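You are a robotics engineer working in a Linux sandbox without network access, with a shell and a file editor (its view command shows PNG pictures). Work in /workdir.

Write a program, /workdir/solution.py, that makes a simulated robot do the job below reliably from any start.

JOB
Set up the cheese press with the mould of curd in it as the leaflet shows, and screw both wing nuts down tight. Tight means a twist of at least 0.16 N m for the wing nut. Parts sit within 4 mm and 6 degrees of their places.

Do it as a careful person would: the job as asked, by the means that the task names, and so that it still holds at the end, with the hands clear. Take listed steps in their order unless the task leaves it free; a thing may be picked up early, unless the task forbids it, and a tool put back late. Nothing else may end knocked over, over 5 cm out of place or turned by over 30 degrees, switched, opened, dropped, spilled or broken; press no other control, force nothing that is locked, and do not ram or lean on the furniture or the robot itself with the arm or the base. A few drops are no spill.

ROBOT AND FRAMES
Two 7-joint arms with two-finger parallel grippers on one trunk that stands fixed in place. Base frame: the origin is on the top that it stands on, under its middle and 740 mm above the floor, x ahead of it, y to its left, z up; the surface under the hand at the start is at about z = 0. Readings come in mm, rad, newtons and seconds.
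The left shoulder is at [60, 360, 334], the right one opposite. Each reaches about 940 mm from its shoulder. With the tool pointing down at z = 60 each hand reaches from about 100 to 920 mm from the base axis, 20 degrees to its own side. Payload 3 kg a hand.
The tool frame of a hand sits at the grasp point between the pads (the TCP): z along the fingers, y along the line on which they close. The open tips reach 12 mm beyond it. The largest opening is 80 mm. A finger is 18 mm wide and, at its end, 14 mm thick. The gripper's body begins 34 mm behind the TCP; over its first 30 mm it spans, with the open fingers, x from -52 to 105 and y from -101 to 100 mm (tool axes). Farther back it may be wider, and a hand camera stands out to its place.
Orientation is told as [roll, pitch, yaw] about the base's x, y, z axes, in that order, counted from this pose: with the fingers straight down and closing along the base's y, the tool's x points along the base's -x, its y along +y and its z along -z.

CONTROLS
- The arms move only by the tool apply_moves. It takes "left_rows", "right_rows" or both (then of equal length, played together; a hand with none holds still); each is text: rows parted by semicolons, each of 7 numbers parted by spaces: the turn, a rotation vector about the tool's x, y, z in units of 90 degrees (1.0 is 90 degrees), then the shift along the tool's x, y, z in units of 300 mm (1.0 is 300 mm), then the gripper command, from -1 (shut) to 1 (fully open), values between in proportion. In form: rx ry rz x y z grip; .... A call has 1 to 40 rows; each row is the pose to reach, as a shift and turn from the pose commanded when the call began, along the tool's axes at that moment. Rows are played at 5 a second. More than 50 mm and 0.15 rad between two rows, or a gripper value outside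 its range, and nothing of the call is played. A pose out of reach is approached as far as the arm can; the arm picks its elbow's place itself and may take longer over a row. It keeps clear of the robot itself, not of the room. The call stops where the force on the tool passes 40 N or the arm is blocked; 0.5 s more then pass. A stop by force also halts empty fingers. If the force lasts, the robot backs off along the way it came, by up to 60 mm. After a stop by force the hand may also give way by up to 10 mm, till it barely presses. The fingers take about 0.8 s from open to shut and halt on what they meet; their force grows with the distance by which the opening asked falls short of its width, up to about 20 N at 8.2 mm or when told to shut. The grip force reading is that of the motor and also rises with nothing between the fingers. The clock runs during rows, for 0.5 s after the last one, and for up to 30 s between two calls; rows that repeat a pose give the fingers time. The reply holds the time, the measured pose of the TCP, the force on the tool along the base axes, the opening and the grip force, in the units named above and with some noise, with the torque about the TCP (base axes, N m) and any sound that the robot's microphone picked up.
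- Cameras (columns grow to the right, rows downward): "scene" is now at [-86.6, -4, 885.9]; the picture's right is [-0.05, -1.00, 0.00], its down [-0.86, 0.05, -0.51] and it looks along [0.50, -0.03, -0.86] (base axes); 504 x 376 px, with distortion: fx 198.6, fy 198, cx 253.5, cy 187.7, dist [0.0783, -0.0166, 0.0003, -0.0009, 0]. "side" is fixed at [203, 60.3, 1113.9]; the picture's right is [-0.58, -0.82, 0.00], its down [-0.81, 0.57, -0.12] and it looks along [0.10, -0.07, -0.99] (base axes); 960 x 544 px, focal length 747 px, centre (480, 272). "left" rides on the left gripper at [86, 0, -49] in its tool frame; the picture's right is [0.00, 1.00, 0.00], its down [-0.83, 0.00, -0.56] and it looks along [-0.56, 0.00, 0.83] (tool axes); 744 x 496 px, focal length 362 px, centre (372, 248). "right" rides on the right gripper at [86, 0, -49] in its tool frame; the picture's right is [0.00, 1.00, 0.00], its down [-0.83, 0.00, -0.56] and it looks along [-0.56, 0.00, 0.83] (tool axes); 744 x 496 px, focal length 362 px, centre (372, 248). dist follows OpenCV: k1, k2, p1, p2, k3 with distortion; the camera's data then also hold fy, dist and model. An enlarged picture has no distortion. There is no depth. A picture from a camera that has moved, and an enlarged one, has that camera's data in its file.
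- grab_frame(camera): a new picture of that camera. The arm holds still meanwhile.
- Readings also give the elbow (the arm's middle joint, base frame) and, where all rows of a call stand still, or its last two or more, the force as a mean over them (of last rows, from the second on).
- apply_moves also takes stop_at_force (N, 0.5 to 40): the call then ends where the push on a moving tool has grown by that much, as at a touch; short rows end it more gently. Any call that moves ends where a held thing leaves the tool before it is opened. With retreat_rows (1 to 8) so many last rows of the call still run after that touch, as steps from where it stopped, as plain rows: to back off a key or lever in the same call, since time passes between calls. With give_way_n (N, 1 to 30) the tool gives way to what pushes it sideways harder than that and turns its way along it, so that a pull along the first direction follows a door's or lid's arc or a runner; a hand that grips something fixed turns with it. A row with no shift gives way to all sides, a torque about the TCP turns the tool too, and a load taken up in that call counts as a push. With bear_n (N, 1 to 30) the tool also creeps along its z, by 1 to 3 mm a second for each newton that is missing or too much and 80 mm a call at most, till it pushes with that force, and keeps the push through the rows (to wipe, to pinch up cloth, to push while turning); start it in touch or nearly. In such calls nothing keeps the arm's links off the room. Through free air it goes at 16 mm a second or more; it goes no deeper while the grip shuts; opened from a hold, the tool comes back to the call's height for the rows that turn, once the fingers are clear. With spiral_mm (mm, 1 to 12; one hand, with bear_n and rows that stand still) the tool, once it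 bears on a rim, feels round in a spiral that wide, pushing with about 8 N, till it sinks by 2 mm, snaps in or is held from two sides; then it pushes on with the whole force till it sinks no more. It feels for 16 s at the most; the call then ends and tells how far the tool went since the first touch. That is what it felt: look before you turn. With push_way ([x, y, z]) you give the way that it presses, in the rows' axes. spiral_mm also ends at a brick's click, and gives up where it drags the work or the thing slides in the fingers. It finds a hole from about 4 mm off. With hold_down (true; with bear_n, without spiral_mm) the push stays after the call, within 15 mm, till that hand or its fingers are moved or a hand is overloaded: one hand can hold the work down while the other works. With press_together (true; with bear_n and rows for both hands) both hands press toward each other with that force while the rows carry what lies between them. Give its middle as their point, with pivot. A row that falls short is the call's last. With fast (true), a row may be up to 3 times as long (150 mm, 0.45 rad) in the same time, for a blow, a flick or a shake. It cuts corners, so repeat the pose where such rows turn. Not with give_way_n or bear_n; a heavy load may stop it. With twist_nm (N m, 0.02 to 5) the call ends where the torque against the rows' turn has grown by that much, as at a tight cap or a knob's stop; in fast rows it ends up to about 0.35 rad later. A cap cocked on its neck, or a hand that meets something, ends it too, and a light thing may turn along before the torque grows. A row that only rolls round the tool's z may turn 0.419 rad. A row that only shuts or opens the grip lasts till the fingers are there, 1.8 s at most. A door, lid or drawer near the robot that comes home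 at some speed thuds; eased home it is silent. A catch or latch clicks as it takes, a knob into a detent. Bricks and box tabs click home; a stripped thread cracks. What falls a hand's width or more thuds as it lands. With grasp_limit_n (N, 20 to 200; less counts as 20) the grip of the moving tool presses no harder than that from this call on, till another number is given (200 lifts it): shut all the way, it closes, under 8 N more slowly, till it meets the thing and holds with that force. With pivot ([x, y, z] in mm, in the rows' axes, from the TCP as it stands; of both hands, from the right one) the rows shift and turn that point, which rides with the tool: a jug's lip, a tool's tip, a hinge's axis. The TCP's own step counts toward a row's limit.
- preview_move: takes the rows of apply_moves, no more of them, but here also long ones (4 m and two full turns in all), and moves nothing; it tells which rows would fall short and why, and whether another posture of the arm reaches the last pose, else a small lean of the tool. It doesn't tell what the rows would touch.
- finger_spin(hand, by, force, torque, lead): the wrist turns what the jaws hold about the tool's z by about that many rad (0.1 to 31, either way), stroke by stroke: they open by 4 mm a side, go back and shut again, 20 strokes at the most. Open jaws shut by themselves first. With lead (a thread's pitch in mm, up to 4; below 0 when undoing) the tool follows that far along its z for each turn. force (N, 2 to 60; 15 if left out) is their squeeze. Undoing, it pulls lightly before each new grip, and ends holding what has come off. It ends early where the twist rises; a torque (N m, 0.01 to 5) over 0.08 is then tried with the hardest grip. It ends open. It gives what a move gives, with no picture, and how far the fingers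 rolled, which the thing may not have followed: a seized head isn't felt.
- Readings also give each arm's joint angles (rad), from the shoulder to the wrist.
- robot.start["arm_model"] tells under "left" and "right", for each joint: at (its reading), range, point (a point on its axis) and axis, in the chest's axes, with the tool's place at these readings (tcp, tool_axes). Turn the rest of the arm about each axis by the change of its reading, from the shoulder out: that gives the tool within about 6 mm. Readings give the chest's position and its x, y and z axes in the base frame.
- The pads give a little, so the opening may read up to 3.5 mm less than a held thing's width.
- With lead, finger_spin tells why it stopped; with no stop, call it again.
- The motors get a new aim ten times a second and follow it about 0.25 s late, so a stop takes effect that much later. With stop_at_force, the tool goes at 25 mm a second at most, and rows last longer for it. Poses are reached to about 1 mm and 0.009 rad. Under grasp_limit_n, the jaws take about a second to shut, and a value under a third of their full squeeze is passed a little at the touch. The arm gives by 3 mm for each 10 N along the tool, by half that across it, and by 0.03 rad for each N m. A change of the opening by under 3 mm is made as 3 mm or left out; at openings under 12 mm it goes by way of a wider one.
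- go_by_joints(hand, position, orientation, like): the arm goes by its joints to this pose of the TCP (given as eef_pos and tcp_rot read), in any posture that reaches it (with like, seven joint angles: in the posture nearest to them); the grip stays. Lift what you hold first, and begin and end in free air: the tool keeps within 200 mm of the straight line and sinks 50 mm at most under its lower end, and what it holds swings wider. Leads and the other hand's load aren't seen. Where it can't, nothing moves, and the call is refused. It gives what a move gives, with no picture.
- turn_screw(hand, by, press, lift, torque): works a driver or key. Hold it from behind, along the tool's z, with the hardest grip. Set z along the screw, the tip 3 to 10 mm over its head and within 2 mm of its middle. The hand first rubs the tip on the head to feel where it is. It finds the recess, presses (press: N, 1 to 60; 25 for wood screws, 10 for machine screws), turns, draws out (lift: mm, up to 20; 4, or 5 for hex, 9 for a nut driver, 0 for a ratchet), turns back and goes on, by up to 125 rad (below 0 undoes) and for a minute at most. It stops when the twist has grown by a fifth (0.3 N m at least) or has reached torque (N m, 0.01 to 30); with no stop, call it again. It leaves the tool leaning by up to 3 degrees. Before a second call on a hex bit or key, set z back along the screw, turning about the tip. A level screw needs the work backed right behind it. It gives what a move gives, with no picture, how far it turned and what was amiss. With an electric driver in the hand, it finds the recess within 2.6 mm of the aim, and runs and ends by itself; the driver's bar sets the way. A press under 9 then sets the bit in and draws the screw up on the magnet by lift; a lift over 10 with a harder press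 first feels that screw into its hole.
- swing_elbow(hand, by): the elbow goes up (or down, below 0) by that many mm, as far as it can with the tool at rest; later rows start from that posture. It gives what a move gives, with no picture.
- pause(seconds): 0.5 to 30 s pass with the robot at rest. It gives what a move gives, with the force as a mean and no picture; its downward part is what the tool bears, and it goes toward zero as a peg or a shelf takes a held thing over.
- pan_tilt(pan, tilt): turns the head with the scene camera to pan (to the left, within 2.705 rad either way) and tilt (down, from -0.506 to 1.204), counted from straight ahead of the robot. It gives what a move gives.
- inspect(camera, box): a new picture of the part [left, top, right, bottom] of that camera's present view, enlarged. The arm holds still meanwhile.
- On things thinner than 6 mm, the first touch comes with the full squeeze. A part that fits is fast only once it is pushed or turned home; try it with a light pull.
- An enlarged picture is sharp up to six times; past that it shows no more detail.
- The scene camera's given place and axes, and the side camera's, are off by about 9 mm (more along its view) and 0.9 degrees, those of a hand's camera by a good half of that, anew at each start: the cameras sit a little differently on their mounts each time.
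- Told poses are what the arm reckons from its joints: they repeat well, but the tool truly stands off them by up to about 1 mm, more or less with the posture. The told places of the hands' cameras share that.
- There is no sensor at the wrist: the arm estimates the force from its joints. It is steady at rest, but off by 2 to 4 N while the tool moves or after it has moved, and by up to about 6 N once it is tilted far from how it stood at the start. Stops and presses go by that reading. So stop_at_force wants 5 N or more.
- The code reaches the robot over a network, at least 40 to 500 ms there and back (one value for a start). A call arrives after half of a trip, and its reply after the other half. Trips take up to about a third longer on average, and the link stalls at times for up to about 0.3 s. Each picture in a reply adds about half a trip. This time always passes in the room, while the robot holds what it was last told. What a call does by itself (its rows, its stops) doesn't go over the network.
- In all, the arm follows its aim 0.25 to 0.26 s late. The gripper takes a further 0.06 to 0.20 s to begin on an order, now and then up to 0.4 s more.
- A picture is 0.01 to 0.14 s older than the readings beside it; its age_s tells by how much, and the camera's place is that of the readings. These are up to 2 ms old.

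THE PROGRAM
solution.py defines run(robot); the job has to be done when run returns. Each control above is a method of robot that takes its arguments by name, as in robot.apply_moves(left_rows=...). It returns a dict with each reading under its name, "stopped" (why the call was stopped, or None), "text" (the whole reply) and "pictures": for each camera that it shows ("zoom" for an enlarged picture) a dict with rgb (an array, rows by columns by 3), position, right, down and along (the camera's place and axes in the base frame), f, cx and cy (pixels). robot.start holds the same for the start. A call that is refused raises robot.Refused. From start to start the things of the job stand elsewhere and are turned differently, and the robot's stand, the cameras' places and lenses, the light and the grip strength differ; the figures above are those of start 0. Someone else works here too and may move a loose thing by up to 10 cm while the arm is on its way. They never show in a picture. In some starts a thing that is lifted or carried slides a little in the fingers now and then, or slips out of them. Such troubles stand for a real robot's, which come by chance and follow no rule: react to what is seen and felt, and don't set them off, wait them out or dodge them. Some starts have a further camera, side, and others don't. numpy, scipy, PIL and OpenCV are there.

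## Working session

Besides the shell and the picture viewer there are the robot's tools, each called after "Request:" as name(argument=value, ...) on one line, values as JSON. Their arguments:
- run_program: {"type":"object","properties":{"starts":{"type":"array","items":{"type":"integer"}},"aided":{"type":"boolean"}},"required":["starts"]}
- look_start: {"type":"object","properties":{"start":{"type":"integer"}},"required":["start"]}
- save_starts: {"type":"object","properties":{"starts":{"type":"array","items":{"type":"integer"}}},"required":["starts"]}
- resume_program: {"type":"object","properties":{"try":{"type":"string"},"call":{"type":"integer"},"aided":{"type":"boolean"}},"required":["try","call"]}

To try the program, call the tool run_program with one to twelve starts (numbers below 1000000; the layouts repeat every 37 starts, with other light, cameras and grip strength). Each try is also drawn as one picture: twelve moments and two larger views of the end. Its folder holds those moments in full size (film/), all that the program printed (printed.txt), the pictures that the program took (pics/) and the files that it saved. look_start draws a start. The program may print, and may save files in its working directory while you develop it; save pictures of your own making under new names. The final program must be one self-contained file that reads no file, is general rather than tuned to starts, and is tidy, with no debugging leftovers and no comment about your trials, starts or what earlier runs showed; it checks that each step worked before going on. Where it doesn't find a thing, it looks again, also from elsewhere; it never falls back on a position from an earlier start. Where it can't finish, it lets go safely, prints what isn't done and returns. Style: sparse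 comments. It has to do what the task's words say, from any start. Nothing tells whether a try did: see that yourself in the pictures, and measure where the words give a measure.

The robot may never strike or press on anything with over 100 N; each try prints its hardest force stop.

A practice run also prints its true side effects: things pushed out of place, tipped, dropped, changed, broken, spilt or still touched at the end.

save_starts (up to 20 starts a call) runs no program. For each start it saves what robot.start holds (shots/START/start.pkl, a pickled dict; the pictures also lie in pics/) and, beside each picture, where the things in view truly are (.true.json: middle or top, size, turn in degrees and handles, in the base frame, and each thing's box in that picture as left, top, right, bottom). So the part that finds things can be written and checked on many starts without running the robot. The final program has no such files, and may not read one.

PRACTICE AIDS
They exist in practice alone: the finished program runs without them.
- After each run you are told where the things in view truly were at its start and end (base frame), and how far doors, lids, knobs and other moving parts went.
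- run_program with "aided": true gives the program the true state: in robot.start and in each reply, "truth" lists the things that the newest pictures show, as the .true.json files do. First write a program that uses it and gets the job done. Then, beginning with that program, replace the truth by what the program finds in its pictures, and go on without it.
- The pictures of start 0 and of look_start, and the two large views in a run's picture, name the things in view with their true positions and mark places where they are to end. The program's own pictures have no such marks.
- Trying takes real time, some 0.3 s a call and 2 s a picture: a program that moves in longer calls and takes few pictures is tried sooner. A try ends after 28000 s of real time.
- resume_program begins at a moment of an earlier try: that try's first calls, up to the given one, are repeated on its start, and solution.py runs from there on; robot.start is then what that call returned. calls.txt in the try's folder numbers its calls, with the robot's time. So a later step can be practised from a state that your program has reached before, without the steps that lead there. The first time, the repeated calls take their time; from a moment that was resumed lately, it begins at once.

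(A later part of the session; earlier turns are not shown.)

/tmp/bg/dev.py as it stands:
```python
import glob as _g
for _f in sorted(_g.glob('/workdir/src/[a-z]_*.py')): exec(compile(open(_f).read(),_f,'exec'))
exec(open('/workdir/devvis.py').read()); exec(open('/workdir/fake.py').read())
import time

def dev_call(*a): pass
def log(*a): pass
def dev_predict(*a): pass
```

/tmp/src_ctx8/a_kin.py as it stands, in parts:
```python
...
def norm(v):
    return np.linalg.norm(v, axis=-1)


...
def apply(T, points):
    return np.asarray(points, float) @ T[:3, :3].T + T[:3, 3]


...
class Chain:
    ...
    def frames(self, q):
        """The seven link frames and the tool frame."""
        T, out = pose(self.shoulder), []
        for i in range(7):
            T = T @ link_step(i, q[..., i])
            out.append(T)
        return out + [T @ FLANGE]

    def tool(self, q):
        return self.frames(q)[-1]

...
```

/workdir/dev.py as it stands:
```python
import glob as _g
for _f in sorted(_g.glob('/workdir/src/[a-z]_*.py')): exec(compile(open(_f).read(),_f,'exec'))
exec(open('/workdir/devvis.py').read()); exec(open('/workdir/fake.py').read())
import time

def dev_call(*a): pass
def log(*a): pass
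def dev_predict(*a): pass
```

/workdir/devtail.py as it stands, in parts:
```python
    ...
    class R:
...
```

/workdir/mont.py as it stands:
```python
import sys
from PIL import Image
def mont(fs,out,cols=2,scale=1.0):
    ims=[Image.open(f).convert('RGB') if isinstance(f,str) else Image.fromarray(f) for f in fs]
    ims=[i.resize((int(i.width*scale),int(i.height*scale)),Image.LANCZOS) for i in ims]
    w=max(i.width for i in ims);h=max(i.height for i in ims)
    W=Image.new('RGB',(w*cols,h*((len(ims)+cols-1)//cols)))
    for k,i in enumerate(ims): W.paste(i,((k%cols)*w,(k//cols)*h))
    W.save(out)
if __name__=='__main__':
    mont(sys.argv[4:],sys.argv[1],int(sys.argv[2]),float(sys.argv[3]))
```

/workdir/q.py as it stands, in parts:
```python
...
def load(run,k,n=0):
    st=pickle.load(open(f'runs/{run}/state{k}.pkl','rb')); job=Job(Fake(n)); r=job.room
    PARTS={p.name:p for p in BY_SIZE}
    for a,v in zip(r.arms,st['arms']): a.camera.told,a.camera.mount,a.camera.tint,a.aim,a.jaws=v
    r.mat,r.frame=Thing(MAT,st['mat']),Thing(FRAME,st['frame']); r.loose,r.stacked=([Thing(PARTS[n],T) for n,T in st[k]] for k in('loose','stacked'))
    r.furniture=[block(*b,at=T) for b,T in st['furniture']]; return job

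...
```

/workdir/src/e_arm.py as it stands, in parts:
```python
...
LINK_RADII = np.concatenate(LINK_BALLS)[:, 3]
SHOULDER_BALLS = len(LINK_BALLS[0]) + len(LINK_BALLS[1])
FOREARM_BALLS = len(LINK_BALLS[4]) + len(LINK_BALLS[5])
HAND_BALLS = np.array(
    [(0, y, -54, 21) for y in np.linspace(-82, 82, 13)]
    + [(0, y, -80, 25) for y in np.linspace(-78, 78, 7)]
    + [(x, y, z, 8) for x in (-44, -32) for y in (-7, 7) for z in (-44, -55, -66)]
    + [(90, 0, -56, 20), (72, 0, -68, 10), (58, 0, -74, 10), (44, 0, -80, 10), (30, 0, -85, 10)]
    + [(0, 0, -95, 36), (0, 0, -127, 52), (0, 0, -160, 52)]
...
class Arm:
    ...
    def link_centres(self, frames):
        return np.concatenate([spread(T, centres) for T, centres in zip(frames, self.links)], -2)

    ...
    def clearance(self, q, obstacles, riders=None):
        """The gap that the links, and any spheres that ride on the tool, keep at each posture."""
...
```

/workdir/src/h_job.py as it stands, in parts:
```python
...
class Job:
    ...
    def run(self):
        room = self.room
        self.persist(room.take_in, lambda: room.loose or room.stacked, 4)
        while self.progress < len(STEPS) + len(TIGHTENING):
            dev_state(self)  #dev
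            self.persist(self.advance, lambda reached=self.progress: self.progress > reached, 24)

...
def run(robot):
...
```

```bash
cd /workdir; cat src/c_parts.py; cat devtail.py
```

```text
# ------------------------------------------------------------------- parts

UPRIGHT, ON_SIDE = np.eye(3), turn(EX * PI / 2)


class Grasp:
    """A tool pose on a part, the opening at which the pads meet it, and the opening to come and go with.

    Where room is short the hand comes shifted or askew, and the closing fingers draw the part into place.
    """

    def __init__(self, T, width, ajar, cost, final, entry=None, wide=None, rough=False):
        self.T, self.width, self.ajar, self.cost, self.final = T, width, ajar, cost, final
        self.inside, self.rough = ajar < width, rough
        self.entry, self.wide = T if entry is None else entry, min(wide or ajar, 80)

    def holds_at(self, opening):
        return opening > 2.5 if self.rough else abs(opening - self.width) < 3.7

    def purchase(self, held):
        """How much of the pads lies on a part that is given in the tool's axes."""
        pad = np.mgrid[-8:9:2, 0:1, -7:12:2].reshape(3, -1).T + EY * (self.width / 2 + 14 * self.inside)
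        return (held.distance(np.vstack([pad, pad * (1, -1, 1)])) < 2).sum()


def shifted(holds, shift):
    return [Grasp(g.T, g.width, g.ajar, g.cost + 1.5, g.final, g.T @ pose(EY * side), g.ajar + 2 * shift)
            for g in holds for side in (shift, -shift)]


def askew(holds, height):
    """Grasps that swing a lying roll round a point on its axis."""
    pivot = pose(EZ * height)
    swings = [pivot @ spin(EX, angle) @ inv(pivot) for angle in (0.4, -0.4)]
    return [Grasp(g.T, g.width, g.ajar, g.cost + 1.5, g.final, S @ g.T, g.ajar + 7) for g in holds for S in swings]


def grasps(at, width, ajar, pitches=(0,), backs=(0,), cost=0.0, frame=np.eye(4), final=True):
    """Grasps that close along y with the pads' middle at a point, pitched (degrees) and drawn back (mm).

    A final grasp is one with which the part may be put into the press.
    """
    return [Grasp(frame @ pose(at, turn(EY * np.radians(pitch)) @ DOWN) @ pose((0, 0, -3 - back)), width, ajar,
                  cost + min(max(pitch / 50, -pitch / 35), 1.2) + back / 15, final and -52 < pitch < 72)
            for pitch in pitches for back in backs]


def end_grasps(length, ajar, backs):
    """Grasps that close along the axis of a part that lies on its side."""
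    frame = pose((0, 0, length / 2)) @ spin(EX, PI / 2)
    return grasps((0, 0, 0), length, ajar, (0, 7.5), backs, 1, frame, False)


class Part(Model):
    """A kind of loose part: its shape and colour, how it may lie, and how it may be held."""

    def __init__(self, name, colour, solids, holds=(), turns=24, flips=False, rests=(UPRIGHT,), raised=0, tilt=0.1,
                 stays_level=False, play=1.6):
        super().__init__(solids)
        self.name, self.colour, self.rests, self.raised, self.tilt = name, colour, rests, raised, tilt
        self.holds, self.stays_level = sorted(holds, key=lambda grasp: grasp.cost), stays_level
        self.round, self.play = turns > 2, play
        self.turns = np.array([spin(EZ, 2 * PI * k / turns) for k in range(turns)])
        self.flip = pose((0, 0, self.height), turn(EX * PI)) if flips else None
        self.alike = np.vstack([self.turns, self.flip @ self.turns]) if flips else self.turns
        half = (self.high - self.low) / 2
        count = 1 if half[0] < 3 * half[1] else 7
        centres = self.middle + np.outer(np.linspace(-1, 1, count), EX) * (half[0] - half[0] / count)
        self.cover = np.column_stack([centres, np.full(count, cdist(self.corners, centres).min(1).max())])
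        points = np.random.default_rng(0).uniform(self.low, self.high, (2000, 3))
        self.body = points[self.distance(points) < 0][:90]
        self.level = self.body[:, 2].mean() + raised

    def apart(self, A, B):
        """How far any point of the part has to go from one pose to another that looks the same."""
        if self.round:
            ends = np.outer((self.middle[2] - self.reach, self.middle[2] + self.reach), EZ)
        else:
            ends = self.corners
        return norm(spread(A @ self.alike, ends) - apply(B, ends)).max(1).min()

    def nearest_alike(self, T, near, spins=False):
        """Of the poses at which the part looks as it does at T, the one nearest to another pose."""
        if not (self.round or spins):
            return min(T @ self.alike, key=lambda option: gap(option, near)[1])
        if self.flip is not None and T[:3, 2] @ near[:3, 2] < 0:
            T = T @ self.flip
        return pose(T[:3, 3], swing(near[:3, 2], T[:3, 2]) @ near[:3, :3])


SWEEP, FREE_RUN, PITCH = 4.3, 24, 1.5
ROD_AT, ROD_TOP, THREAD_LENGTH, BASE_TOP, MAT_TOP = 95, 245, 30, 30.5, 12
LEANS = (0, 15, -15, 30, -25, 42, 51, 58)
STEEP = (-40, -50, -60, 66, 78, 90)


def bar(half_width, z0, z1, bore):
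    return [box(-113, 113, -half_width, half_width, z0, z1, [(x, 0, bore) for x in (-ROD_AT, ROD_AT)])]


MAT = Part("mat", "mat", [box(-154.5, 154.5, -419.6, 419.6, 1.4, 10.6)], turns=2, tilt=1e-4)
FRAME = Part("frame", "red wood", [box(-120, 120, -75, 75, 1, 28.7), Cylinder(71.5, 28.7, 35.3, 67)]
             + [Cylinder(4.9, 28.7, ROD_TOP - 0.8, at=(x, 0)) for x in (-ROD_AT, ROD_AT)], turns=2, tilt=0.02)
THREAD = Model([Cylinder(4, -0.01, 0), Cylinder(5, -29.6, -2.3)])
DISH = Part("whey dish", "blue", [Cylinder(65.9, 0.8, 23.2, 62.1), Cylinder(62.2, 0.8, 5.7)],
            [g for y in (-64, 64) for g in grasps((0, y, 18.5), 4, 20, LEANS, (0, 4))], stays_level=True)
DRAIN = Part("drain plate", "white", [Cylinder(60.5, 0.5, 7.7), Cylinder(54.5, 7.7, 21.5, 50.9)],
             grasps((0, 0, 19), 73.6, 58) + grasps((0, 0, 20), 73.6, 58, LEANS[1:6], (3,), 0.5), stays_level=True)
MOULD = Part("mould", "curd or white", [Cylinder(50.1, 0.4, 84.6, 46.7), Cylinder(46.8, 0.4, 63)],
             grasps((0, 0, 77), 65.8, 48) + grasps((0, 0, 78), 65.8, 48, LEANS[1:6], (1,), 0.5), stays_level=True)
FOLLOWER = Part("follower", "green", [Cylinder(46, 0.6, 9.7), Cylinder(24.4, 9.7, 27.4, 20.8)],
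                grasps((0, 0, 21), 48.4, 57, LEANS + (62,), (0, 4, 8)))
PUSHER = Part("pusher", "pale wood", [Cylinder(20, 0.9, 54.1)],
              grasps((0, 0, 36), 39.8, 56, LEANS + STEEP) + grasps((0, 0, 42), 39.8, 56, LEANS + STEEP, (0, 7), 0.3)
              + end_grasps(55, 70, (0,)),
              flips=True, rests=(UPRIGHT, ON_SIDE))


def bar_holds(z, width, backs):
    """Grasps toward one end of a bar, so that the camera sees the hole there; and some in its middle."""
    spots = [(-14, 28, 0), (-10, 40, 0.2), (-19, 16, 0.4), (-26, 4, 0.8), (-30, -10, 1), (-34, 28, 0.6),
             (-42, 14, 1.2), (-48, 0, 1.8), (-52, 28, 1.8)]
    holds = [g for x, pitch, cost in spots for g in grasps((x, 0, z), width, width + 14, (pitch,), backs, cost)]
    holds += grasps((0, 0, z), width, width + 14, LEANS[:4], backs, final=False)
    return holds + shifted(holds, 13)


def spring_holds():
    """By one end, round the middle, or end to end."""
    middle = grasps((0, 0, 16), 19, 34, (-70, -58, -45, 70, 80, 90), (6,), 0.3, final=False)
    middle += grasps((0, 0, 16), 19, 34, (-45, -39), (10,), 0.8, final=False)
    end = grasps((0, 0, 19), 19, 34, LEANS + STEEP) + grasps((0, 0, 25), 19, 34, LEANS + STEEP, (0, 6), 0.3)
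    return end + end_grasps(32, 46, (2, 5, 8)) + middle + askew(middle, 16)


def nut_holds():
    """By the wings' tips, by one wing, or by the two faces of the hub."""
    tips = grasps((0, 0, 15.5), 49.5, 64, range(-170, 181, 10), (2, 4, 6, 9),
                  frame=spin(EZ, PI / 2), final=False)
    wing = [g for x in (-17, 17) for g in grasps((x, 0, 19), 4.3, 20, LEANS, (4,), 0.7, final=False)]
    faces = [g for side in (PI / 2, -PI / 2) for g in grasps(
        (0, 0, 0), 12, 26, range(-40, 41, 10), (3, 8, 13.5), 1, pose((0, 0, 6)) @ spin(EX, side), False)]
    return grasps((0, 0, 17), 49.5, 64, frame=spin(EZ, PI / 2)) + tips + wing + faces + shifted(faces, 12)


WOODEN_BAR = Part("wooden bar", "pale wood", bar(20, 0.3, 17.7, 5.7), bar_holds(13, 40, (0,)),
                  turns=2, flips=True, raised=7, tilt=0.05)
METAL_BAR = Part("metal bar", "steel", bar(14.1, 0.4, 7.6, 5.9), bar_holds(4, 28, (2, 8)),
                 turns=2, flips=True, raised=7, tilt=0.05)
WASHER = Part("washer", "black", [Cylinder(11.9, 0.5, 6.5, 5.5)], grasps((0, 0, 3.5), 24, 38, LEANS, (3, 7.5)),
              flips=True, raised=6, tilt=0.05, play=1.0)
SPRING = Part("spring", "red", [Coil(8.05, 1.47, [(-3.25, 1.45), (-2.25, 4.6), (2.25, 27.4), (3.25, 30.55)])],
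              spring_holds(), flips=True, rests=(UPRIGHT, ON_SIDE))
WING = [(9, 2.7), (13.5, 2.7), (24.8, 11.8), (24.8, 21.6), (18.6, 23.8), (9, 12)]
NUT = Part("wing nut", "brass", [Cylinder(9.5, 0.5, 11.5, 5.3)]
           + [Prism(WING, -2.15, 2.15, frame=spin(EZ, angle) @ spin(EX, PI / 2)) for angle in (0, PI)],
           nut_holds(),
           turns=2, rests=(UPRIGHT, turn(EX * PI), turn(EX * 2.4), *[turn(EY * a) @ ON_SIDE for a in (0, 0.37, -0.37)]))

# The leaflet's order: each part, its place along the frame, and how far above its foot the next one sits.
STEPS = [(DISH, 0, 5.5), (DRAIN, 0, 8), (MOULD, 0, 55), (FOLLOWER, 0, 10), (PUSHER, 0, 55), (WOODEN_BAR, 0, 18),
         (WASHER, ROD_AT, 7), (WASHER, -ROD_AT, 7), (SPRING, ROD_AT, 32), (SPRING, -ROD_AT, 32), (METAL_BAR, 0, 8),
         (WASHER, ROD_AT, 7), (WASHER, -ROD_AT, 7), (NUT, ROD_AT, 0), (NUT, -ROD_AT, 0)]
TIGHTENING = (14, 13, 14)


# ---- dev only
import pickle,base64,time as _time
np.set_printoptions(suppress=True,precision=2,linewidth=220)
DEV={'n':0,'t':0,'snap':0,'text':0}
RESUME=None
def _f(a): return f'{a:.2f}' if isinstance(a,(float,np.floating)) else (str(np.r_[a[:3],np.degrees(a[3:])]) if isinstance(a,np.ndarray) and a.shape==(6,) else str(a))
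def log(*a):
    if DEV.get('stdout'): return print(f"[{DEV['t']:.0f}]",*map(_f,a),flush=True)
    with open('log.txt','a') as f: print(f"[{DEV['t']:.0f}]",*map(_f,a),file=f)
def dev_predict(arm,steps):
    q=DEV['q0']=arm.q
    for T in steps: q=arm.chain.follow(q,T)[0]
    DEV['q']=q
def dev_call(arm,control,args,reply):
    DEV['t']=reply['time']
    if control=='apply_moves' and not reply.get('stopped') and abs(arm.q-DEV['q']).max()>.05: log('  drift',arm.side,DEV['q0'],'->',DEV['q'],'got',arm.q)
    if control=='go_by_joints' and abs(arm.q-arm.chain.from_reading(args['like'])).max()>.05: log('  posture',arm.side,arm.chain.from_reading(args['like']),'got',arm.q)
    if "short" in reply["text"] or "clear" in reply["text"]: log("  TEXT",[l[:200] for l in reply["text"].split("\n") if "short" in l or "clear" in l])
    if reply.get('stopped'):
        log('  stop',control,reply['stopped'].split('): ')[-1][:50],np.array(reply[arm.side+'_wrist_force']),*([] if 'force' in reply['stopped'] else [arm.q]))
    for l in reply['text'].split('\n'):
        if any(w in l.lower() for w in('sound','heard','thud','crack','click')): log('  SOUND',l[:120])
def dev_snap(name,view,thing,*a,others=()):
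    DEV['snap']+=1; im=view.rgb.copy(); uv=edge_points(thing.model,thing.T,view,others,(0.35*thing.model.reach**.62+.3)/1.5)[0]
    for p in uv: cv2.circle(im,tuple((p*16).astype(int)),20,(255,0,255),-1,cv2.LINE_AA,4)
    cv2.putText(im,f"{DEV['snap']} {name}",(5,24),0,.8,(255,255,0),2); cv2.imwrite(f"s{DEV['snap']:03d}.jpg",im[...,::-1])
    log(f"  s{DEV['snap']}",name,f'{thing.support:.2f}/{thing.count}',*a)
PARTS={p.name:p for p in BY_SIZE}
def dev_state(job):
    r=job.room; pk=lambda L:[(t.model.name,t.T) for t in L]
    st=dict(start={k:v for k,v in r.robot.start.items() if k not in('pictures','truth')},pics={a.side:{**r.robot.start['pictures'][a.side],'rgb':None} for a in r.arms},
        arms=[(a.camera.told,a.camera.mount,a.camera.tint,a.aim,a.jaws) for a in r.arms],mat=r.mat.T,frame=r.frame.T,loose=pk(r.loose),stacked=pk(r.stacked),
        furniture=[(np.c_[t.model.low,t.model.high].ravel(),t.T) for t in r.furniture],time=DEV['t'],wound=job.wound,rounds=job.rounds)
    pickle.dump(st,open(f'state{job.progress}.pkl','wb')); log('=== STEP',job.progress,STEPS[min(len(r.stacked),14)][0].name)
def dev_job(robot):
    if RESUME is None: return Job(robot)
    st=pickle.loads(base64.b64decode(RESUME))
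    class R:
        start={**st['start'],**robot.start,'pictures':{k:{**v,'rgb':np.zeros((496,744,3),np.uint8)} for k,v in st['pics'].items()}}
        def __getattr__(s,k): return getattr(robot,k)
    job=Job(R()); r=job.room
    for a,v in zip(r.arms,st['arms']): a.camera.told,a.camera.mount,a.camera.tint,a.aim,a.jaws=v
    r.mat,r.frame=Thing(MAT,st['mat']),Thing(FRAME,st['frame']); r.loose,r.stacked=([Thing(PARTS[n],T) for n,T in st[k]] for k in('loose','stacked'))
    r.furniture=[block(*b,at=T) for b,T in st['furniture']]; DEV['t']=st['time']; job.wound=st.get('wound',job.wound); job.rounds=st.get('rounds',0); return job
def dev_hook(*a): pass
```

```bash
cd /workdir; cat q.py; cat /tmp/r33.py; grep -h -A1 "would meet the robot" runs/04[0-5]*/log.txt runs/03[5-9]*/log.txt | grep "FELL SHORT" | cut -c1-200 | head -50
```

```text
exec(open('dev.py').read())
def load(run,k,n=0):
    st=pickle.load(open(f'runs/{run}/state{k}.pkl','rb')); job=Job(Fake(n)); r=job.room
    PARTS={p.name:p for p in BY_SIZE}
    for a,v in zip(r.arms,st['arms']): a.camera.told,a.camera.mount,a.camera.tint,a.aim,a.jaws=v
    r.mat,r.frame=Thing(MAT,st['mat']),Thing(FRAME,st['frame']); r.loose,r.stacked=([Thing(PARTS[n],T) for n,T in st[k]] for k in('loose','stacked'))
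    r.furniture=[block(*b,at=T) for b,T in st['furniture']]; return job

from PIL import Image
def pitch(g): return int(round(np.degrees(np.arcsin(np.clip(g.T[2,0],-1,1)))))
def getview(job,run,name,side,opening=60):
    f=glob.glob(f'runs/{run}/pics/{name:03d}_*.json')[0]; p=json.load(open(f)); p['rgb']=np.array(Image.open(f[:-4]+'png').convert('RGB'))
    arm=job.room.arms[side=='right']; tool=camera_pose(p)@inv(arm.camera.told)
    return View(p,tool,arm.camera,[Thing(fingers(opening),tool)])
def draw(view,thing,others=()):
    im=view.rgb.copy(); uv=edge_points(thing.model,thing.T,view,others,(0.35*thing.model.reach**.62+.3)/2.5)[0]
    for p in uv: cv2.circle(im,tuple((p*16).astype(int)),20,(0,255,255),-1,cv2.LINE_AA,4)
    return im
from mont import mont
def why(r,th,holds,arms=None):
    near=r.fixtures(th)+[th]; P=Planner(r)
    for g in holds:
        G,c=grasp_poses(th,g.entry)
        if not len(G): continue
        sp=hand_clearance(near,G,g.wide); b=sp.argmax(); s=f"p{pitch(g)} w{g.width} at{g.T[:3,3].round(0)} n{len(G)} hand {sp.max():.1f} "
        if sp.max()<=0:
            if sp.max()>-4: print(s,[getattr(t.model,'name','blk%d'%i) for i,t in enumerate(near) if hand_clearance([t],G[[b]],g.wide)[0]<0])
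            continue
        for a in arms or r.arms:
            q,i=a.chain.postures(G[sp>0],.09,.11)
            if not len(q): s+=f' | {a.side[0]} noIK'; continue
            obs=r.obstacles(a,th,parked=True); room=a.clearance(q,obs); k=room.argmax()
            s+=f' | {a.side[0]} room {room[k]:.0f} own {a.clearance(q[[k]],[])[0]:.0f} {[j for j,o in enumerate(obs) if a.clearance(q[[k]],[o])[0]<min(0,a.clearance(q[[k]],[])[0]-.01)]} cost {P.pick(a,g,th,th).cost:.1f}'
        print(s)
import sys,os
os.chdir('/workdir')
__name__='x'
exec(open('/workdir/q.py').read())
def park(r):
    for a in r.arms: r.robot.q[a.side]=r.parking(a)
    r.readings={**r.readings,**r.robot.r()}
job=load('044_start90',14,16); r=job.room; P=job.planner; park(r); seat=Seat(14,r.stacked); th=r.loose[0]
print(th.T, apply(r.mat.back,th.middle))
D=list(P.destinations([th],seat))
for g in NUT.holds:
    if g.width<49: continue
    c=[P.pick(a,g,th,th).cost for a in r.arms]
    if min(c)<9: print(np.degrees(np.arctan2(g.T[1,2],-g.T[2,2])).round(),g.T[:3,3].round(),np.round(c,1),[round(float(D[2].cost(a,g)),1) for a in r.arms])
[754]   FELL SHORT (np.float64(11.777821082696446), np.float64(0.05595875922571446)) [ 0.98  0.32 -0.34 -2.82  2.39  3.46 -0.22] time: 754.0
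[756]   FELL SHORT (np.float64(11.899985887305037), np.float64(0.057495325257691625)) [ 0.98  0.32 -0.34 -2.82  2.39  3.46 -0.22] time: 755.6
[757]   FELL SHORT (np.float64(11.899985887305037), np.float64(0.05749532525769166)) [ 0.98  0.32 -0.34 -2.82  2.39  3.46 -0.22] time: 757.3
[759]   FELL SHORT (np.float64(11.899985887305037), np.float64(0.05749532525769166)) [ 0.98  0.32 -0.34 -2.82  2.39  3.46 -0.22] time: 758.9
[688]   FELL SHORT (np.float64(11.983656590145882), np.float64(0.0028981938411886433)) [-1.14  0.91  1.16 -2.86 -1.02  1.7   0.68] time: 688.1
[708]   FELL SHORT (np.float64(12.852070678073314), np.float64(0.004184236429715231)) [-1.4   0.92  1.13 -2.87 -0.93  1.81  0.8 ] time: 707.7
[750]   FELL SHORT (np.float64(16.77050892463293), np.float64(0.0036529211753431753)) [-1.32  0.99  1.15 -2.86 -1.01  1.7   0.78] time: 750.4
[769]   FELL SHORT (np.float64(16.38564506980241), np.float64(0.004731158283667871)) [-1.32  0.99  1.15 -2.86 -1.02  1.69  0.78] time: 768.7
[800]   FELL SHORT (np.float64(11.19206374265927), np.float64(0.001792017813927003)) [-1.3   1.06  1.16 -2.84 -1.06  1.61  0.77] time: 800.2
[821]   FELL SHORT (np.float64(9.11512173242511), np.float64(0.009228390071759275)) [-1.37 -0.57  1.84 -2.92  0.74  1.88 -0.48] time: 820.8
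[851]   FELL SHORT (np.float64(14.753208079363441), np.float64(0.002699507569451645)) [-1.16 -0.57  2.05 -2.94  0.64  2.12 -0.65] time: 851.3
[875]   FELL SHORT (np.float64(10.992123062533263), np.float64(0.004041226213750881)) [-1.19  1.03  1.17 -2.85 -1.08  1.6   0.73] time: 875.1
[895]   FELL SHORT (np.float64(11.521853780964188), np.float64(0.0063708456128110545)) [-1.33  1.02  1.15 -2.85 -1.03  1.66  0.79] time: 895.0
[916]   FELL SHORT (np.float64(4.8016351421098795), np.float64(0.006350027669267535)) [-1.34 -0.61  1.82 -2.92  0.75  1.85 -0.51] time: 916.1
[1066]   FELL SHORT (np.float64(11.426306499201823), np.float64(0.002238576476837891)) [ 1.86 -1.04 -1.98 -2.85 -1.07  1.62  0.77] time: 1065.9
[1083]   FELL SHORT (np.float64(4.118106122355179), np.float64(0.004740046446425158)) [ 1.68 -0.64 -1.88 -2.94 -0.66  1.97  0.63] time: 1082.7
[1102]   FELL SHORT (np.float64(16.426373319470176), np.float64(0.004356261308518171)) [ 1.82 -0.95 -2.   -2.86 -0.98  1.74  0.77] time: 1101.5
[1137]   FELL SHORT (np.float64(16.338847067632134), np.float64(0.0028068312875667413)) [ 1.86 -1.03 -1.98 -2.85 -1.05  1.64  0.78] time: 1137.4
[731]   FELL SHORT (np.float64(15.922971285338209), np.float64(0.005079923876771144)) [-1.82 -0.79  2.02 -2.86  0.87  1.87 -0.69] time: 730.7
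[751]   FELL SHORT (np.float64(13.617444339656123), np.float64(0.0024879730736464484)) [-1.66 -0.75  2.04 -2.89  0.78  1.98 -0.74] time: 751.0
[793]   FELL SHORT (np.float64(11.414639100283448), np.float64(0.0017036908559734409)) [-2.06 -0.43  1.83 -2.93  0.64  1.95 -0.35] time: 792.8
[811]   FELL SHORT (np.float64(11.734659750432282), np.float64(0.002102364892280489)) [-1.89 -0.72  2.04 -2.87  0.82  1.92 -0.64] time: 811.4
[828]   FELL SHORT (np.float64(9.283829145787118), np.float64(0.004945335929607802)) [-2.05 -0.44  1.84 -2.93  0.64  1.95 -0.37] time: 828.3
[847]   FELL SHORT (np.float64(16.46874122170994), np.float64(0.006233620623573055)) [-1.66 -0.76  2.04 -2.89  0.79  1.97 -0.74] time: 846.6
[882]   FELL SHORT (np.float64(16.251938905405495), np.float64(0.004859995371288842)) [-1.88 -0.71  2.04 -2.88  0.81  1.94 -0.64] time: 882.0
[902]   FELL SHORT (np.float64(40.67491868297338), np.float64(0.018566501237137826)) [-1.52 -0.7   1.87 -2.93  0.68  1.95 -0.72] time: 901.6
[918]   FELL SHORT (np.float64(4.195121065882242), np.float64(0.003129939269873312)) [-1.94 -0.63  1.87 -2.91  0.78  1.86 -0.52] time: 918.2
[937]   FELL SHORT (np.float64(15.961795724108175), np.float64(0.0025041849330313323)) [-1.88 -0.71  2.03 -2.88  0.81  1.93 -0.64] time: 937.4
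[959]   FELL SHORT (np.float64(36.13956647164027), np.float64(0.005808132112210265)) [-1.55 -0.72  1.91 -2.92  0.71  1.95 -0.71] time: 958.6
[976]   FELL SHORT (np.float64(12.22876450972863), np.float64(0.004080127122298893)) [-2.06 -0.42  1.81 -2.93  0.64  1.95 -0.34] time: 976.3
[1012]   FELL SHORT (np.float64(16.69408763561704), np.float64(0.0028424271252155274)) [-1.86 -0.7   2.03 -2.88  0.79  1.95 -0.64] time: 1011.9
[1030]   FELL SHORT (np.float64(3.5388828668138057), np.float64(0.0014312594103501762)) [-1.5  -0.69  1.86 -2.93  0.66  1.95 -0.72] time: 1029.5
[1051]   FELL SHORT (np.float64(13.138906438753398), np.float64(0.0025437889010879377)) [-2.05 -0.65  2.04 -2.88  0.83  1.93 -0.56] time: 1050.8
[1073]   FELL SHORT (np.float64(13.28253836359265), np.float64(0.007493156834298226)) [-1.77 -0.72  2.04 -2.88  0.79  1.96 -0.69] time: 1072.6
[1121]   FELL SHORT (np.float64(13.346952355764461), np.float64(0.00239618895174633)) [-2.08 -0.61  2.05 -2.89  0.81  1.95 -0.53] time: 1121.0
```

```bash
cd /workdir; cat > /tmp/r34.py <<'E'
import sys,os,re
os.chdir('/workdir')
__name__='x'
exec(open('/workdir/q.py').read())
job=load('045_start103',9,29); r=job.room
import subprocess
out=subprocess.run('grep -A1 "would meet the robot" runs/0[34]*/log.txt | grep "FELL SHORT"',shell=True,capture_output=True,text=True).stdout
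arm=r.arms[0]
for l in out.splitlines():
    q=np.array(re.findall(r'\[([-\d. ]+)\] time',l)[0].split(),float)
    best=None
    for arm in r.arms:
        T=arm.chain.tool(q)
        fr=arm.chain.frames(q); c=arm.link_centres(fr); hb=apply(fr[7],HAND_BALLS[:,:3])
        C=np.vstack([c,hb]); R=np.r_[LINK_RADII,HAND_BALLS[:,3]]
        s=arm.chain.shoulder*(1,1,0)
        rad=norm((C-s)[:,:2])-R
        rad[:SHOULDER_BALLS]=999; rad[C[:,2]-R>330]=999
        k=np.argsort(rad)[:3]
        if arm.side=='left':
            own=(norm(C[-len(hb)-FOREARM_BALLS:,None]-c[None,:SHOULDER_BALLS])-R[-len(hb)-FOREARM_BALLS:,None]-LINK_RADII[:SHOULDER_BALLS])
            i,j=np.unravel_index(own.argmin(),own.shape)
            print(l[5:18],T[:3,3].round(),'z',T[:3,2].round(2),[(int(x),round(rad[x]),round(C[x,2])) for x in k],'own',round(own.min()),len(C)-len(hb)-FOREARM_BALLS+i,j,'cl',arm.clearance(q[None],r.stand).round())
print(len(c),len(hb))
E
python3 /tmp/r34.py; python3 - <<'E'
import pickle
st=pickle.load(open('/workdir/shots/29/start.pkl','rb'))
print(st['arm_model']['left']['point'], st['chest position'])
E
```

```text
044_start106/ [264. 353.  70.] z [ 0.02 -0.38 -0.93] [(29, 100, 119), (42, 101, 143), (69, 112, 185)] own 40 42 0 cl [40.]
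044_start106/ [264. 353.  70.] z [ 0.02 -0.38 -0.93] [(29, 100, 119), (42, 101, 143), (69, 112, 185)] own 40 42 0 cl [40.]
044_start106/ [264. 353.  70.] z [ 0.02 -0.38 -0.93] [(29, 100, 119), (42, 101, 143), (69, 112, 185)] own 40 42 0 cl [40.]
044_start106/ [264. 353.  70.] z [ 0.02 -0.38 -0.93] [(29, 100, 119), (42, 101, 143), (69, 112, 185)] own 40 42 0 cl [40.]
045_start103/ [173. 401.  47.] z [-0.63 -0.45 -0.63] [(61, 88, 153), (62, 117, 146), (63, 130, 139)] own 26 61 0 cl [20.]
045_start103/ [171. 401.  48.] z [-0.77 -0.13 -0.62] [(61, 86, 153), (62, 117, 146), (63, 130, 139)] own 25 61 0 cl [19.]
045_start103/ [169. 402.  48.] z [-0.73 -0.28 -0.63] [(61, 84, 153), (62, 115, 146), (63, 128, 139)] own 23 61 0 cl [17.]
045_start103/ [170. 399.  47.] z [-0.72 -0.29 -0.63] [(61, 84, 152), (62, 114, 146), (63, 128, 139)] own 22 61 0 cl [16.]
045_start103/ [174. 400.  47.] z [-0.7  -0.34 -0.63] [(61, 88, 152), (62, 119, 146), (63, 132, 139)] own 27 61 0 cl [21.]
045_start103/ [175. 398.  74.] z [-0.78 -0.02 -0.63] [(61, 89, 179), (62, 119, 172), (63, 132, 165)] own 17 22 3 cl [7.]
045_start103/ [171. 402.  48.] z [-0.6  -0.47 -0.65] [(61, 85, 152), (62, 115, 146), (63, 128, 140)] own 19 22 3 cl [9.]
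045_start103/ [172. 403.  47.] z [-0.63 -0.45 -0.63] [(61, 87, 152), (62, 117, 146), (63, 130, 139)] own 26 61 0 cl [20.]
045_start103/ [171. 398.  47.] z [-0.73 -0.29 -0.62] [(61, 85, 152), (62, 116, 146), (63, 129, 139)] own 24 61 0 cl [18.]
045_start103/ [175. 395.  76.] z [-0.78 -0.03 -0.62] [(61, 88, 182), (62, 118, 175), (63, 131, 168)] own 16 22 3 cl [6.]
045_start103/ [173. 399.  46.] z [-0.68 -0.37 -0.63] [(61, 86, 151), (62, 116, 145), (63, 130, 138)] own 25 61 0 cl [19.]
045_start103/ [172. 398.  70.] z [-0.78 -0.05 -0.63] [(61, 85, 175), (62, 115, 169), (63, 128, 161)] own 24 61 0 cl [18.]
045_start103/ [171. 400.  47.] z [-0.74 -0.25 -0.63] [(61, 85, 152), (62, 116, 146), (63, 129, 139)] own 24 61 0 cl [18.]
045_start103/ [172. 402.  47.] z [-0.69 -0.35 -0.63] [(61, 86, 152), (62, 117, 146), (63, 130, 139)] own 25 61 0 cl [19.]
045_start104/ [182. 332.  46.] z [-0.76  0.18 -0.63] [(61, 92, 152), (62, 123, 145), (63, 136, 138)] own 25 22 3 cl [15.]
045_start104/ [180. 334.  47.] z [-0.78 -0.06 -0.63] [(61, 91, 152), (62, 121, 146), (63, 134, 139)] own 23 22 3 cl [13.]
045_start104/ [180. 326.  76.] z [-0.62  0.47 -0.63] [(61, 94, 181), (62, 123, 174), (63, 135, 167)] own 22 22 3 cl [12.]
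045_start104/ [179. 331.  46.] z [-0.76  0.2  -0.62] [(61, 90, 152), (62, 121, 145), (63, 134, 138)] own 26 22 3 cl [16.]
045_start104/ [179. 326.  75.] z [-0.64  0.45 -0.62] [(61, 92, 180), (62, 121, 174), (63, 134, 166)] own 22 22 3 cl [12.]
045_start104/ [179. 333.  47.] z [-0.78 -0.05 -0.63] [(61, 90, 152), (62, 119, 146), (63, 132, 138)] own 22 22 3 cl [12.]
045_start104/ [177. 330.  46.] z [-0.76  0.18 -0.63] [(61, 88, 152), (62, 119, 145), (63, 132, 138)] own 23 22 3 cl [13.]
045_start104/ [181. 331.  72.] z [-0.77 -0.08 -0.63] [(61, 92, 177), (62, 122, 171), (63, 134, 164)] own 18 22 3 cl [8.]
045_start104/ [177. 327.  70.] z [-0.67  0.39 -0.63] [(61, 89, 175), (62, 119, 168), (63, 132, 161)] own 16 22 3 cl [6.]
045_start104/ [177. 330.  48.] z [-0.76  0.19 -0.63] [(61, 88, 153), (62, 119, 147), (63, 132, 139)] own 23 22 3 cl [13.]
045_start104/ [181. 331.  66.] z [-0.77 -0.08 -0.63] [(61, 92, 172), (62, 121, 165), (63, 134, 158)] own 19 22 3 cl [9.]
045_start104/ [183. 325.  77.] z [-0.61  0.48 -0.63] [(61, 95, 182), (62, 125, 176), (63, 137, 169)] own 23 22 3 cl [13.]
045_start104/ [180. 329.  48.] z [-0.76  0.15 -0.63] [(61, 90, 153), (62, 121, 147), (63, 134, 140)] own 25 22 3 cl [15.]
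045_start104/ [182. 333.  74.] z [-0.77 -0.1  -0.63] [(61, 94, 179), (62, 123, 173), (63, 135, 165)] own 20 22 3 cl [10.]
045_start104/ [179. 329.  47.] z [-0.69  0.36 -0.63] [(61, 90, 152), (62, 120, 146), (63, 133, 138)] own 22 22 3 cl [12.]
045_start104/ [181. 335.  46.] z [-0.77  0.06 -0.63] [(61, 91, 152), (62, 121, 145), (63, 134, 138)] own 25 22 3 cl [15.]
045_start104/ [177. 332.  47.] z [-0.68  0.37 -0.63] [(61, 88, 153), (62, 118, 146), (63, 131, 139)] own 20 22 3 cl [10.]
29 48
[[60.0, 360.0, 0.0], [60.0, 360.0, 0.0], [37.4, 366.6, 315.2], [114.2, 337.0, 321.3], [446.4, 210.3, 154.4], [446.4, 210.3, 154.4], [528.7, 179.1, 47.4]] [-0.0, 0.2, 333.8]
```

```bash
cd /workdir; cat exp.sh build.sh pt.sh; cat devlib.py | head -40; cat /tmp/p.py
```

```text
#!/bin/bash
# usage: exp.sh  (experiment body on stdin)
cat /workdir/src/a_kin.py /workdir/devlib.py - > /workdir/solution.py
#!/bin/bash
# build.sh            dev build;  build.sh final;  build.sh RUN STEP  (resume build; prints the call number)
cd /workdir
if [ "$1" = final ]; then cat src/[a-z]_*.py | grep -v '#dev$' | sed 's/  #final$//' > solution.py; exit; fi
cat src/[a-z]_*.py devtail.py | grep -v '#final$' > solution.py
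if [ -n "$2" ]; then echo "RESUME='$(base64 -w0 runs/$1/state$2.pkl)'" >> solution.py
 python3 -c "import pickle;print('time',pickle.load(open('runs/$1/state$2.pkl','rb'))['time'])"; fi
[ -f extra.py ] && cat extra.py >> solution.py; true
#!/bin/bash
# offline planner test on two cores
a=(); b=(); i=0; for n in "$@"; do if ((i++%2)); then b+=($n); else a+=($n); fi; done
cd /workdir; (OMP_NUM_THREADS=1 python3 /tmp/p.py ${a[@]} > /tmp/p1.out 2>&1 & OMP_NUM_THREADS=1 python3 /tmp/p.py ${b[@]} > /tmp/p2.out 2>&1; wait)
sort -n /tmp/p1.out /tmp/p2.out | python3 -c "
import sys,re
for l in sys.stdin:
    p=l.strip().split(' | '); print(p[0],' | '.join(x for x in p[1:] if 'R' in x or 'FAIL' in x or x.count('~')>1 or '[' in x or 'unseen' in x or any(float(v)>2.2 for v in re.findall(r'[lr>](\d\.\d)',x))),p[-1].split()[-1] if len(p)>1 else '')"
# minimal experiment helpers
class X:
    def __init__(s, robot):
        s.robot=robot; s.r=robot.start; s.g={'left':1,'right':1}
        s.ch={h:Chain(h,robot.start) for h in s.g} if 'arm_model' in robot.start else None
        if s.ch is None:
            import pickle; st=pickle.load(open('/workdir/shots/0/start.pkl','rb')); s.ch={h:Chain(h,st) for h in s.g}
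    def T(s,h): return pose(s.r[h+'_eef_pos'], Rotation.from_euler('xyz',s.r[h+'_tcp_rot']).as_matrix()@DOWN)
    def q(s,h): return s.ch[h].from_reading(s.r[h+'_joint angles'])
    def show(s,h,tag=''):
        r=s.r; print(tag,h,'t',r['time'],r[h+'_eef_pos'],r[h+'_tcp_rot'],'F',r[h+'_wrist_force'],'op',r[h+'_opening'],r[h+'_grip_force'],'q',s.q(h).round(3).tolist(),r['stopped'])
    def move(s,h,T,g=None,step=40,hold=0,quiet=False,**kw):
        if g is not None: s.g[h]=g
        A=s.T(h); d,a=gap(A,T); n=int(max(1,np.ceil(d/step),np.ceil(a/.13)))
        rows=[]
        for k in list(range(1,n+1))+[n]*hold:
            D=inv(A)@between(A,T,k/n); rows.append(' '.join('%.6f'%v for v in [*rotvec(D[:3,:3])/(PI/2),*D[:3,3]/300,s.g[h]]))
        s.r=s.robot.apply_moves(**{h+'_rows':';'.join(rows)},**kw)
        if not quiet: s.show(h,'move')
        return s.r
    def grip(s,h,g,**kw):
        s.g[h]=g; s.r=s.robot.apply_moves(**{h+'_rows':'0 0 0 0 0 0 %f'%g},**kw); s.show(h,'grip'); return s.r
    def goq(s,h,q):
        T=s.ch[h].tool(q)
        s.r=s.robot.go_by_joints(hand=h,position=T[:3,3].tolist(),orientation=Rotation.from_matrix(T[:3,:3]@DOWN).as_euler('xyz').tolist(),like=s.ch[h].to_reading(q).tolist())
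        s.show(h,'goq'); print('   dq',(s.q(h)-q).round(3)); return s.r
    def go(s,h,T,w=None):
        Q,_=s.ch[h].postures(T,0.05)
        cost=norm(Q-s.q(h))+2*abs(Q[:,4]) if w is None else w(Q)
        return s.goq(h,Q[np.argmin(cost)])
CAM=pose((86,0,-49),np.array([[0,1,0],[-.827,0,-.562],[-.562,0,.827]]).T); CAM[:3,:3]=Rotation.from_matrix(CAM[:3,:3]).as_matrix()
def lookat(eye,at,up):
    z=unit(np.subtract(at,eye)); x=unit(np.cross(z,up)); return pose(eye,np.column_stack([x,np.cross(z,x),z]))@inv(CAM)
def D(p,yaw=0): return pose(p,turn(EZ*yaw)@DOWN)
G=lambda w:w/40-1
def tools(robot):
    x=X(robot); np.set_printoptions(suppress=True,linewidth=150)
    def tr(name):
        r=robot.pause(seconds=0.5); T=r.get('truth') or robot.preview_move(left_rows='0 0 0 0 0 0 1')['truth']
        print('   ',name,[(t['centre'],t['yaw'],t['tilt']) for t in T if name in t['name']])
exec(open('dev.py').read())
def truth(n):
    out=[]
    for f in sorted(glob.glob(f'shots/{n}/pics/*.true.json')):
        for t in json.load(open(f))['things']:
            if t['name'] in KIND and not any(o['name']==t['name'] and o['centre']==t['centre'] for o in out): out.append(t)
    return out
def world(n):
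    tr=truth(n); r=Room(Fake(n))
    if not any('wooden' in t['name'] for t in tr) or not any('metal' in t['name'] for t in tr): return None
    M=true_mat(tr); r.mat=Thing(MAT,M); th=[]
    for t in tr:
        x=true_thing(t,M)
        if x.model is NUT and t['tilt']>60:
            R=turn(EZ*np.radians(t['yaw']))@(turn(EX*np.radians(t['tilt'])) if t['tilt']>100 else turn(EY*(.3 if t['foot_top_z'][0]<5 else 0))@ON_SIDE)
            Rs=[R]+([turn(R[:,2]*-.6)@R,turn(R[:,2]*.6)@R] if t['tilt']<100 and t['foot_top_z'][0]<5 else [])
            Rs=[R for R in Rs if abs(R[2,0])<.5]
            x=max((Thing(NUT,pose(np.array(t['centre'])-R@NUT.middle,R)) for R in Rs),key=lambda x:(apply(x.T,NUT.body)[:,2]-ground(r.mat,apply(x.T,NUT.body))).min())
        th.append(x)
    r.frame=[t for t in th if t.model is FRAME][0]; r.loose=[t for t in th if t.model is not FRAME]
    r.furniture=[block(-400,1000,-1200,1200,-50,0),block(0,120,25,515,-20,345,at=M@pose((157.5,0,0),turn(EY*.42))),block(-155,155,-420,420,-10,12,at=M),block(365,900,-1200,1200,0,1100,at=M)]+rests_under(r.loose)
    for a in r.arms: r.robot.q[a.side]=PARKED.copy()
    r.readings={**r.readings,**r.robot.r()}
    return r
def desc(w):
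    G=w.leg[-1]; return f"{w.arm.side[0]}{w.cost:.1f}"
def pitch(g): return int(round(np.degrees(np.arcsin(np.clip(g.T[2,0],-1,1)))))
if __name__=='__main__':
  for n in [int(a) for a in sys.argv[1:]]:
    r=world(n)
    if r is None: print(n,'skip'); continue
    P=Planner(r); line=''; T0=time.time()
    for k in range(len(STEPS)):
        seat=Seat(k,r.stacked); line+=' | '+seat.part.name[:4]; t0=time.time()
        for hop in range(4):
            c=[t for t in r.loose if t.model is seat.part]
            if not c: line+=' unseen'; break
            try: thing,way,rests=P.next_move(c,seat)
            except Setback as e: line+=f' FAIL@{c[0].middle.round()}'; r.loose.remove(c[0]); break
            line+=f' {desc(way)}p{pitch(way.grasp)}'+'S'*bool(way.grasp.wide!=way.grasp.ajar)+'R'*way.grasp.rough
            if rests is None:
                w=P.place(way.arm,way.grasp,seat,thing); line+=f'>{w.cost:.1f}'; r.loose.remove(thing)
                if seat.part is WASHER: line+=f'd{(r.frame.back@w.leg[-1]@inv(w.grasp.T))[2,3]-seat.z:.0f}'
                break
            w=P.put_down(way.arm,way.grasp,rests,thing); T=w.leg[-1]@inv(w.grasp.T); R=T[:3,:3].copy(); T[2,2]=np.clip(T[2,2],-1,1)
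            if R[2,2]>.9: R=level(T)
            elif seat.part is NUT: R=axes(R[:,2]*(1,1,0),EZ*np.sign(R[2,1]))@turn(EZ*.3)
            r.loose[r.loose.index(thing)]=Thing(seat.part,set_down(seat.part,R,apply(T,seat.part.middle)[None],r.mat)[0]); line+=f'~{np.degrees(np.arccos(T[2,2])):.0f}'
        if time.time()-t0>15: line+=f' [{time.time()-t0:.0f}s]'
        r.stacked.append(Thing(seat.part,seat.T))
    print(n,line,round(time.time()-T0),flush=True)
```

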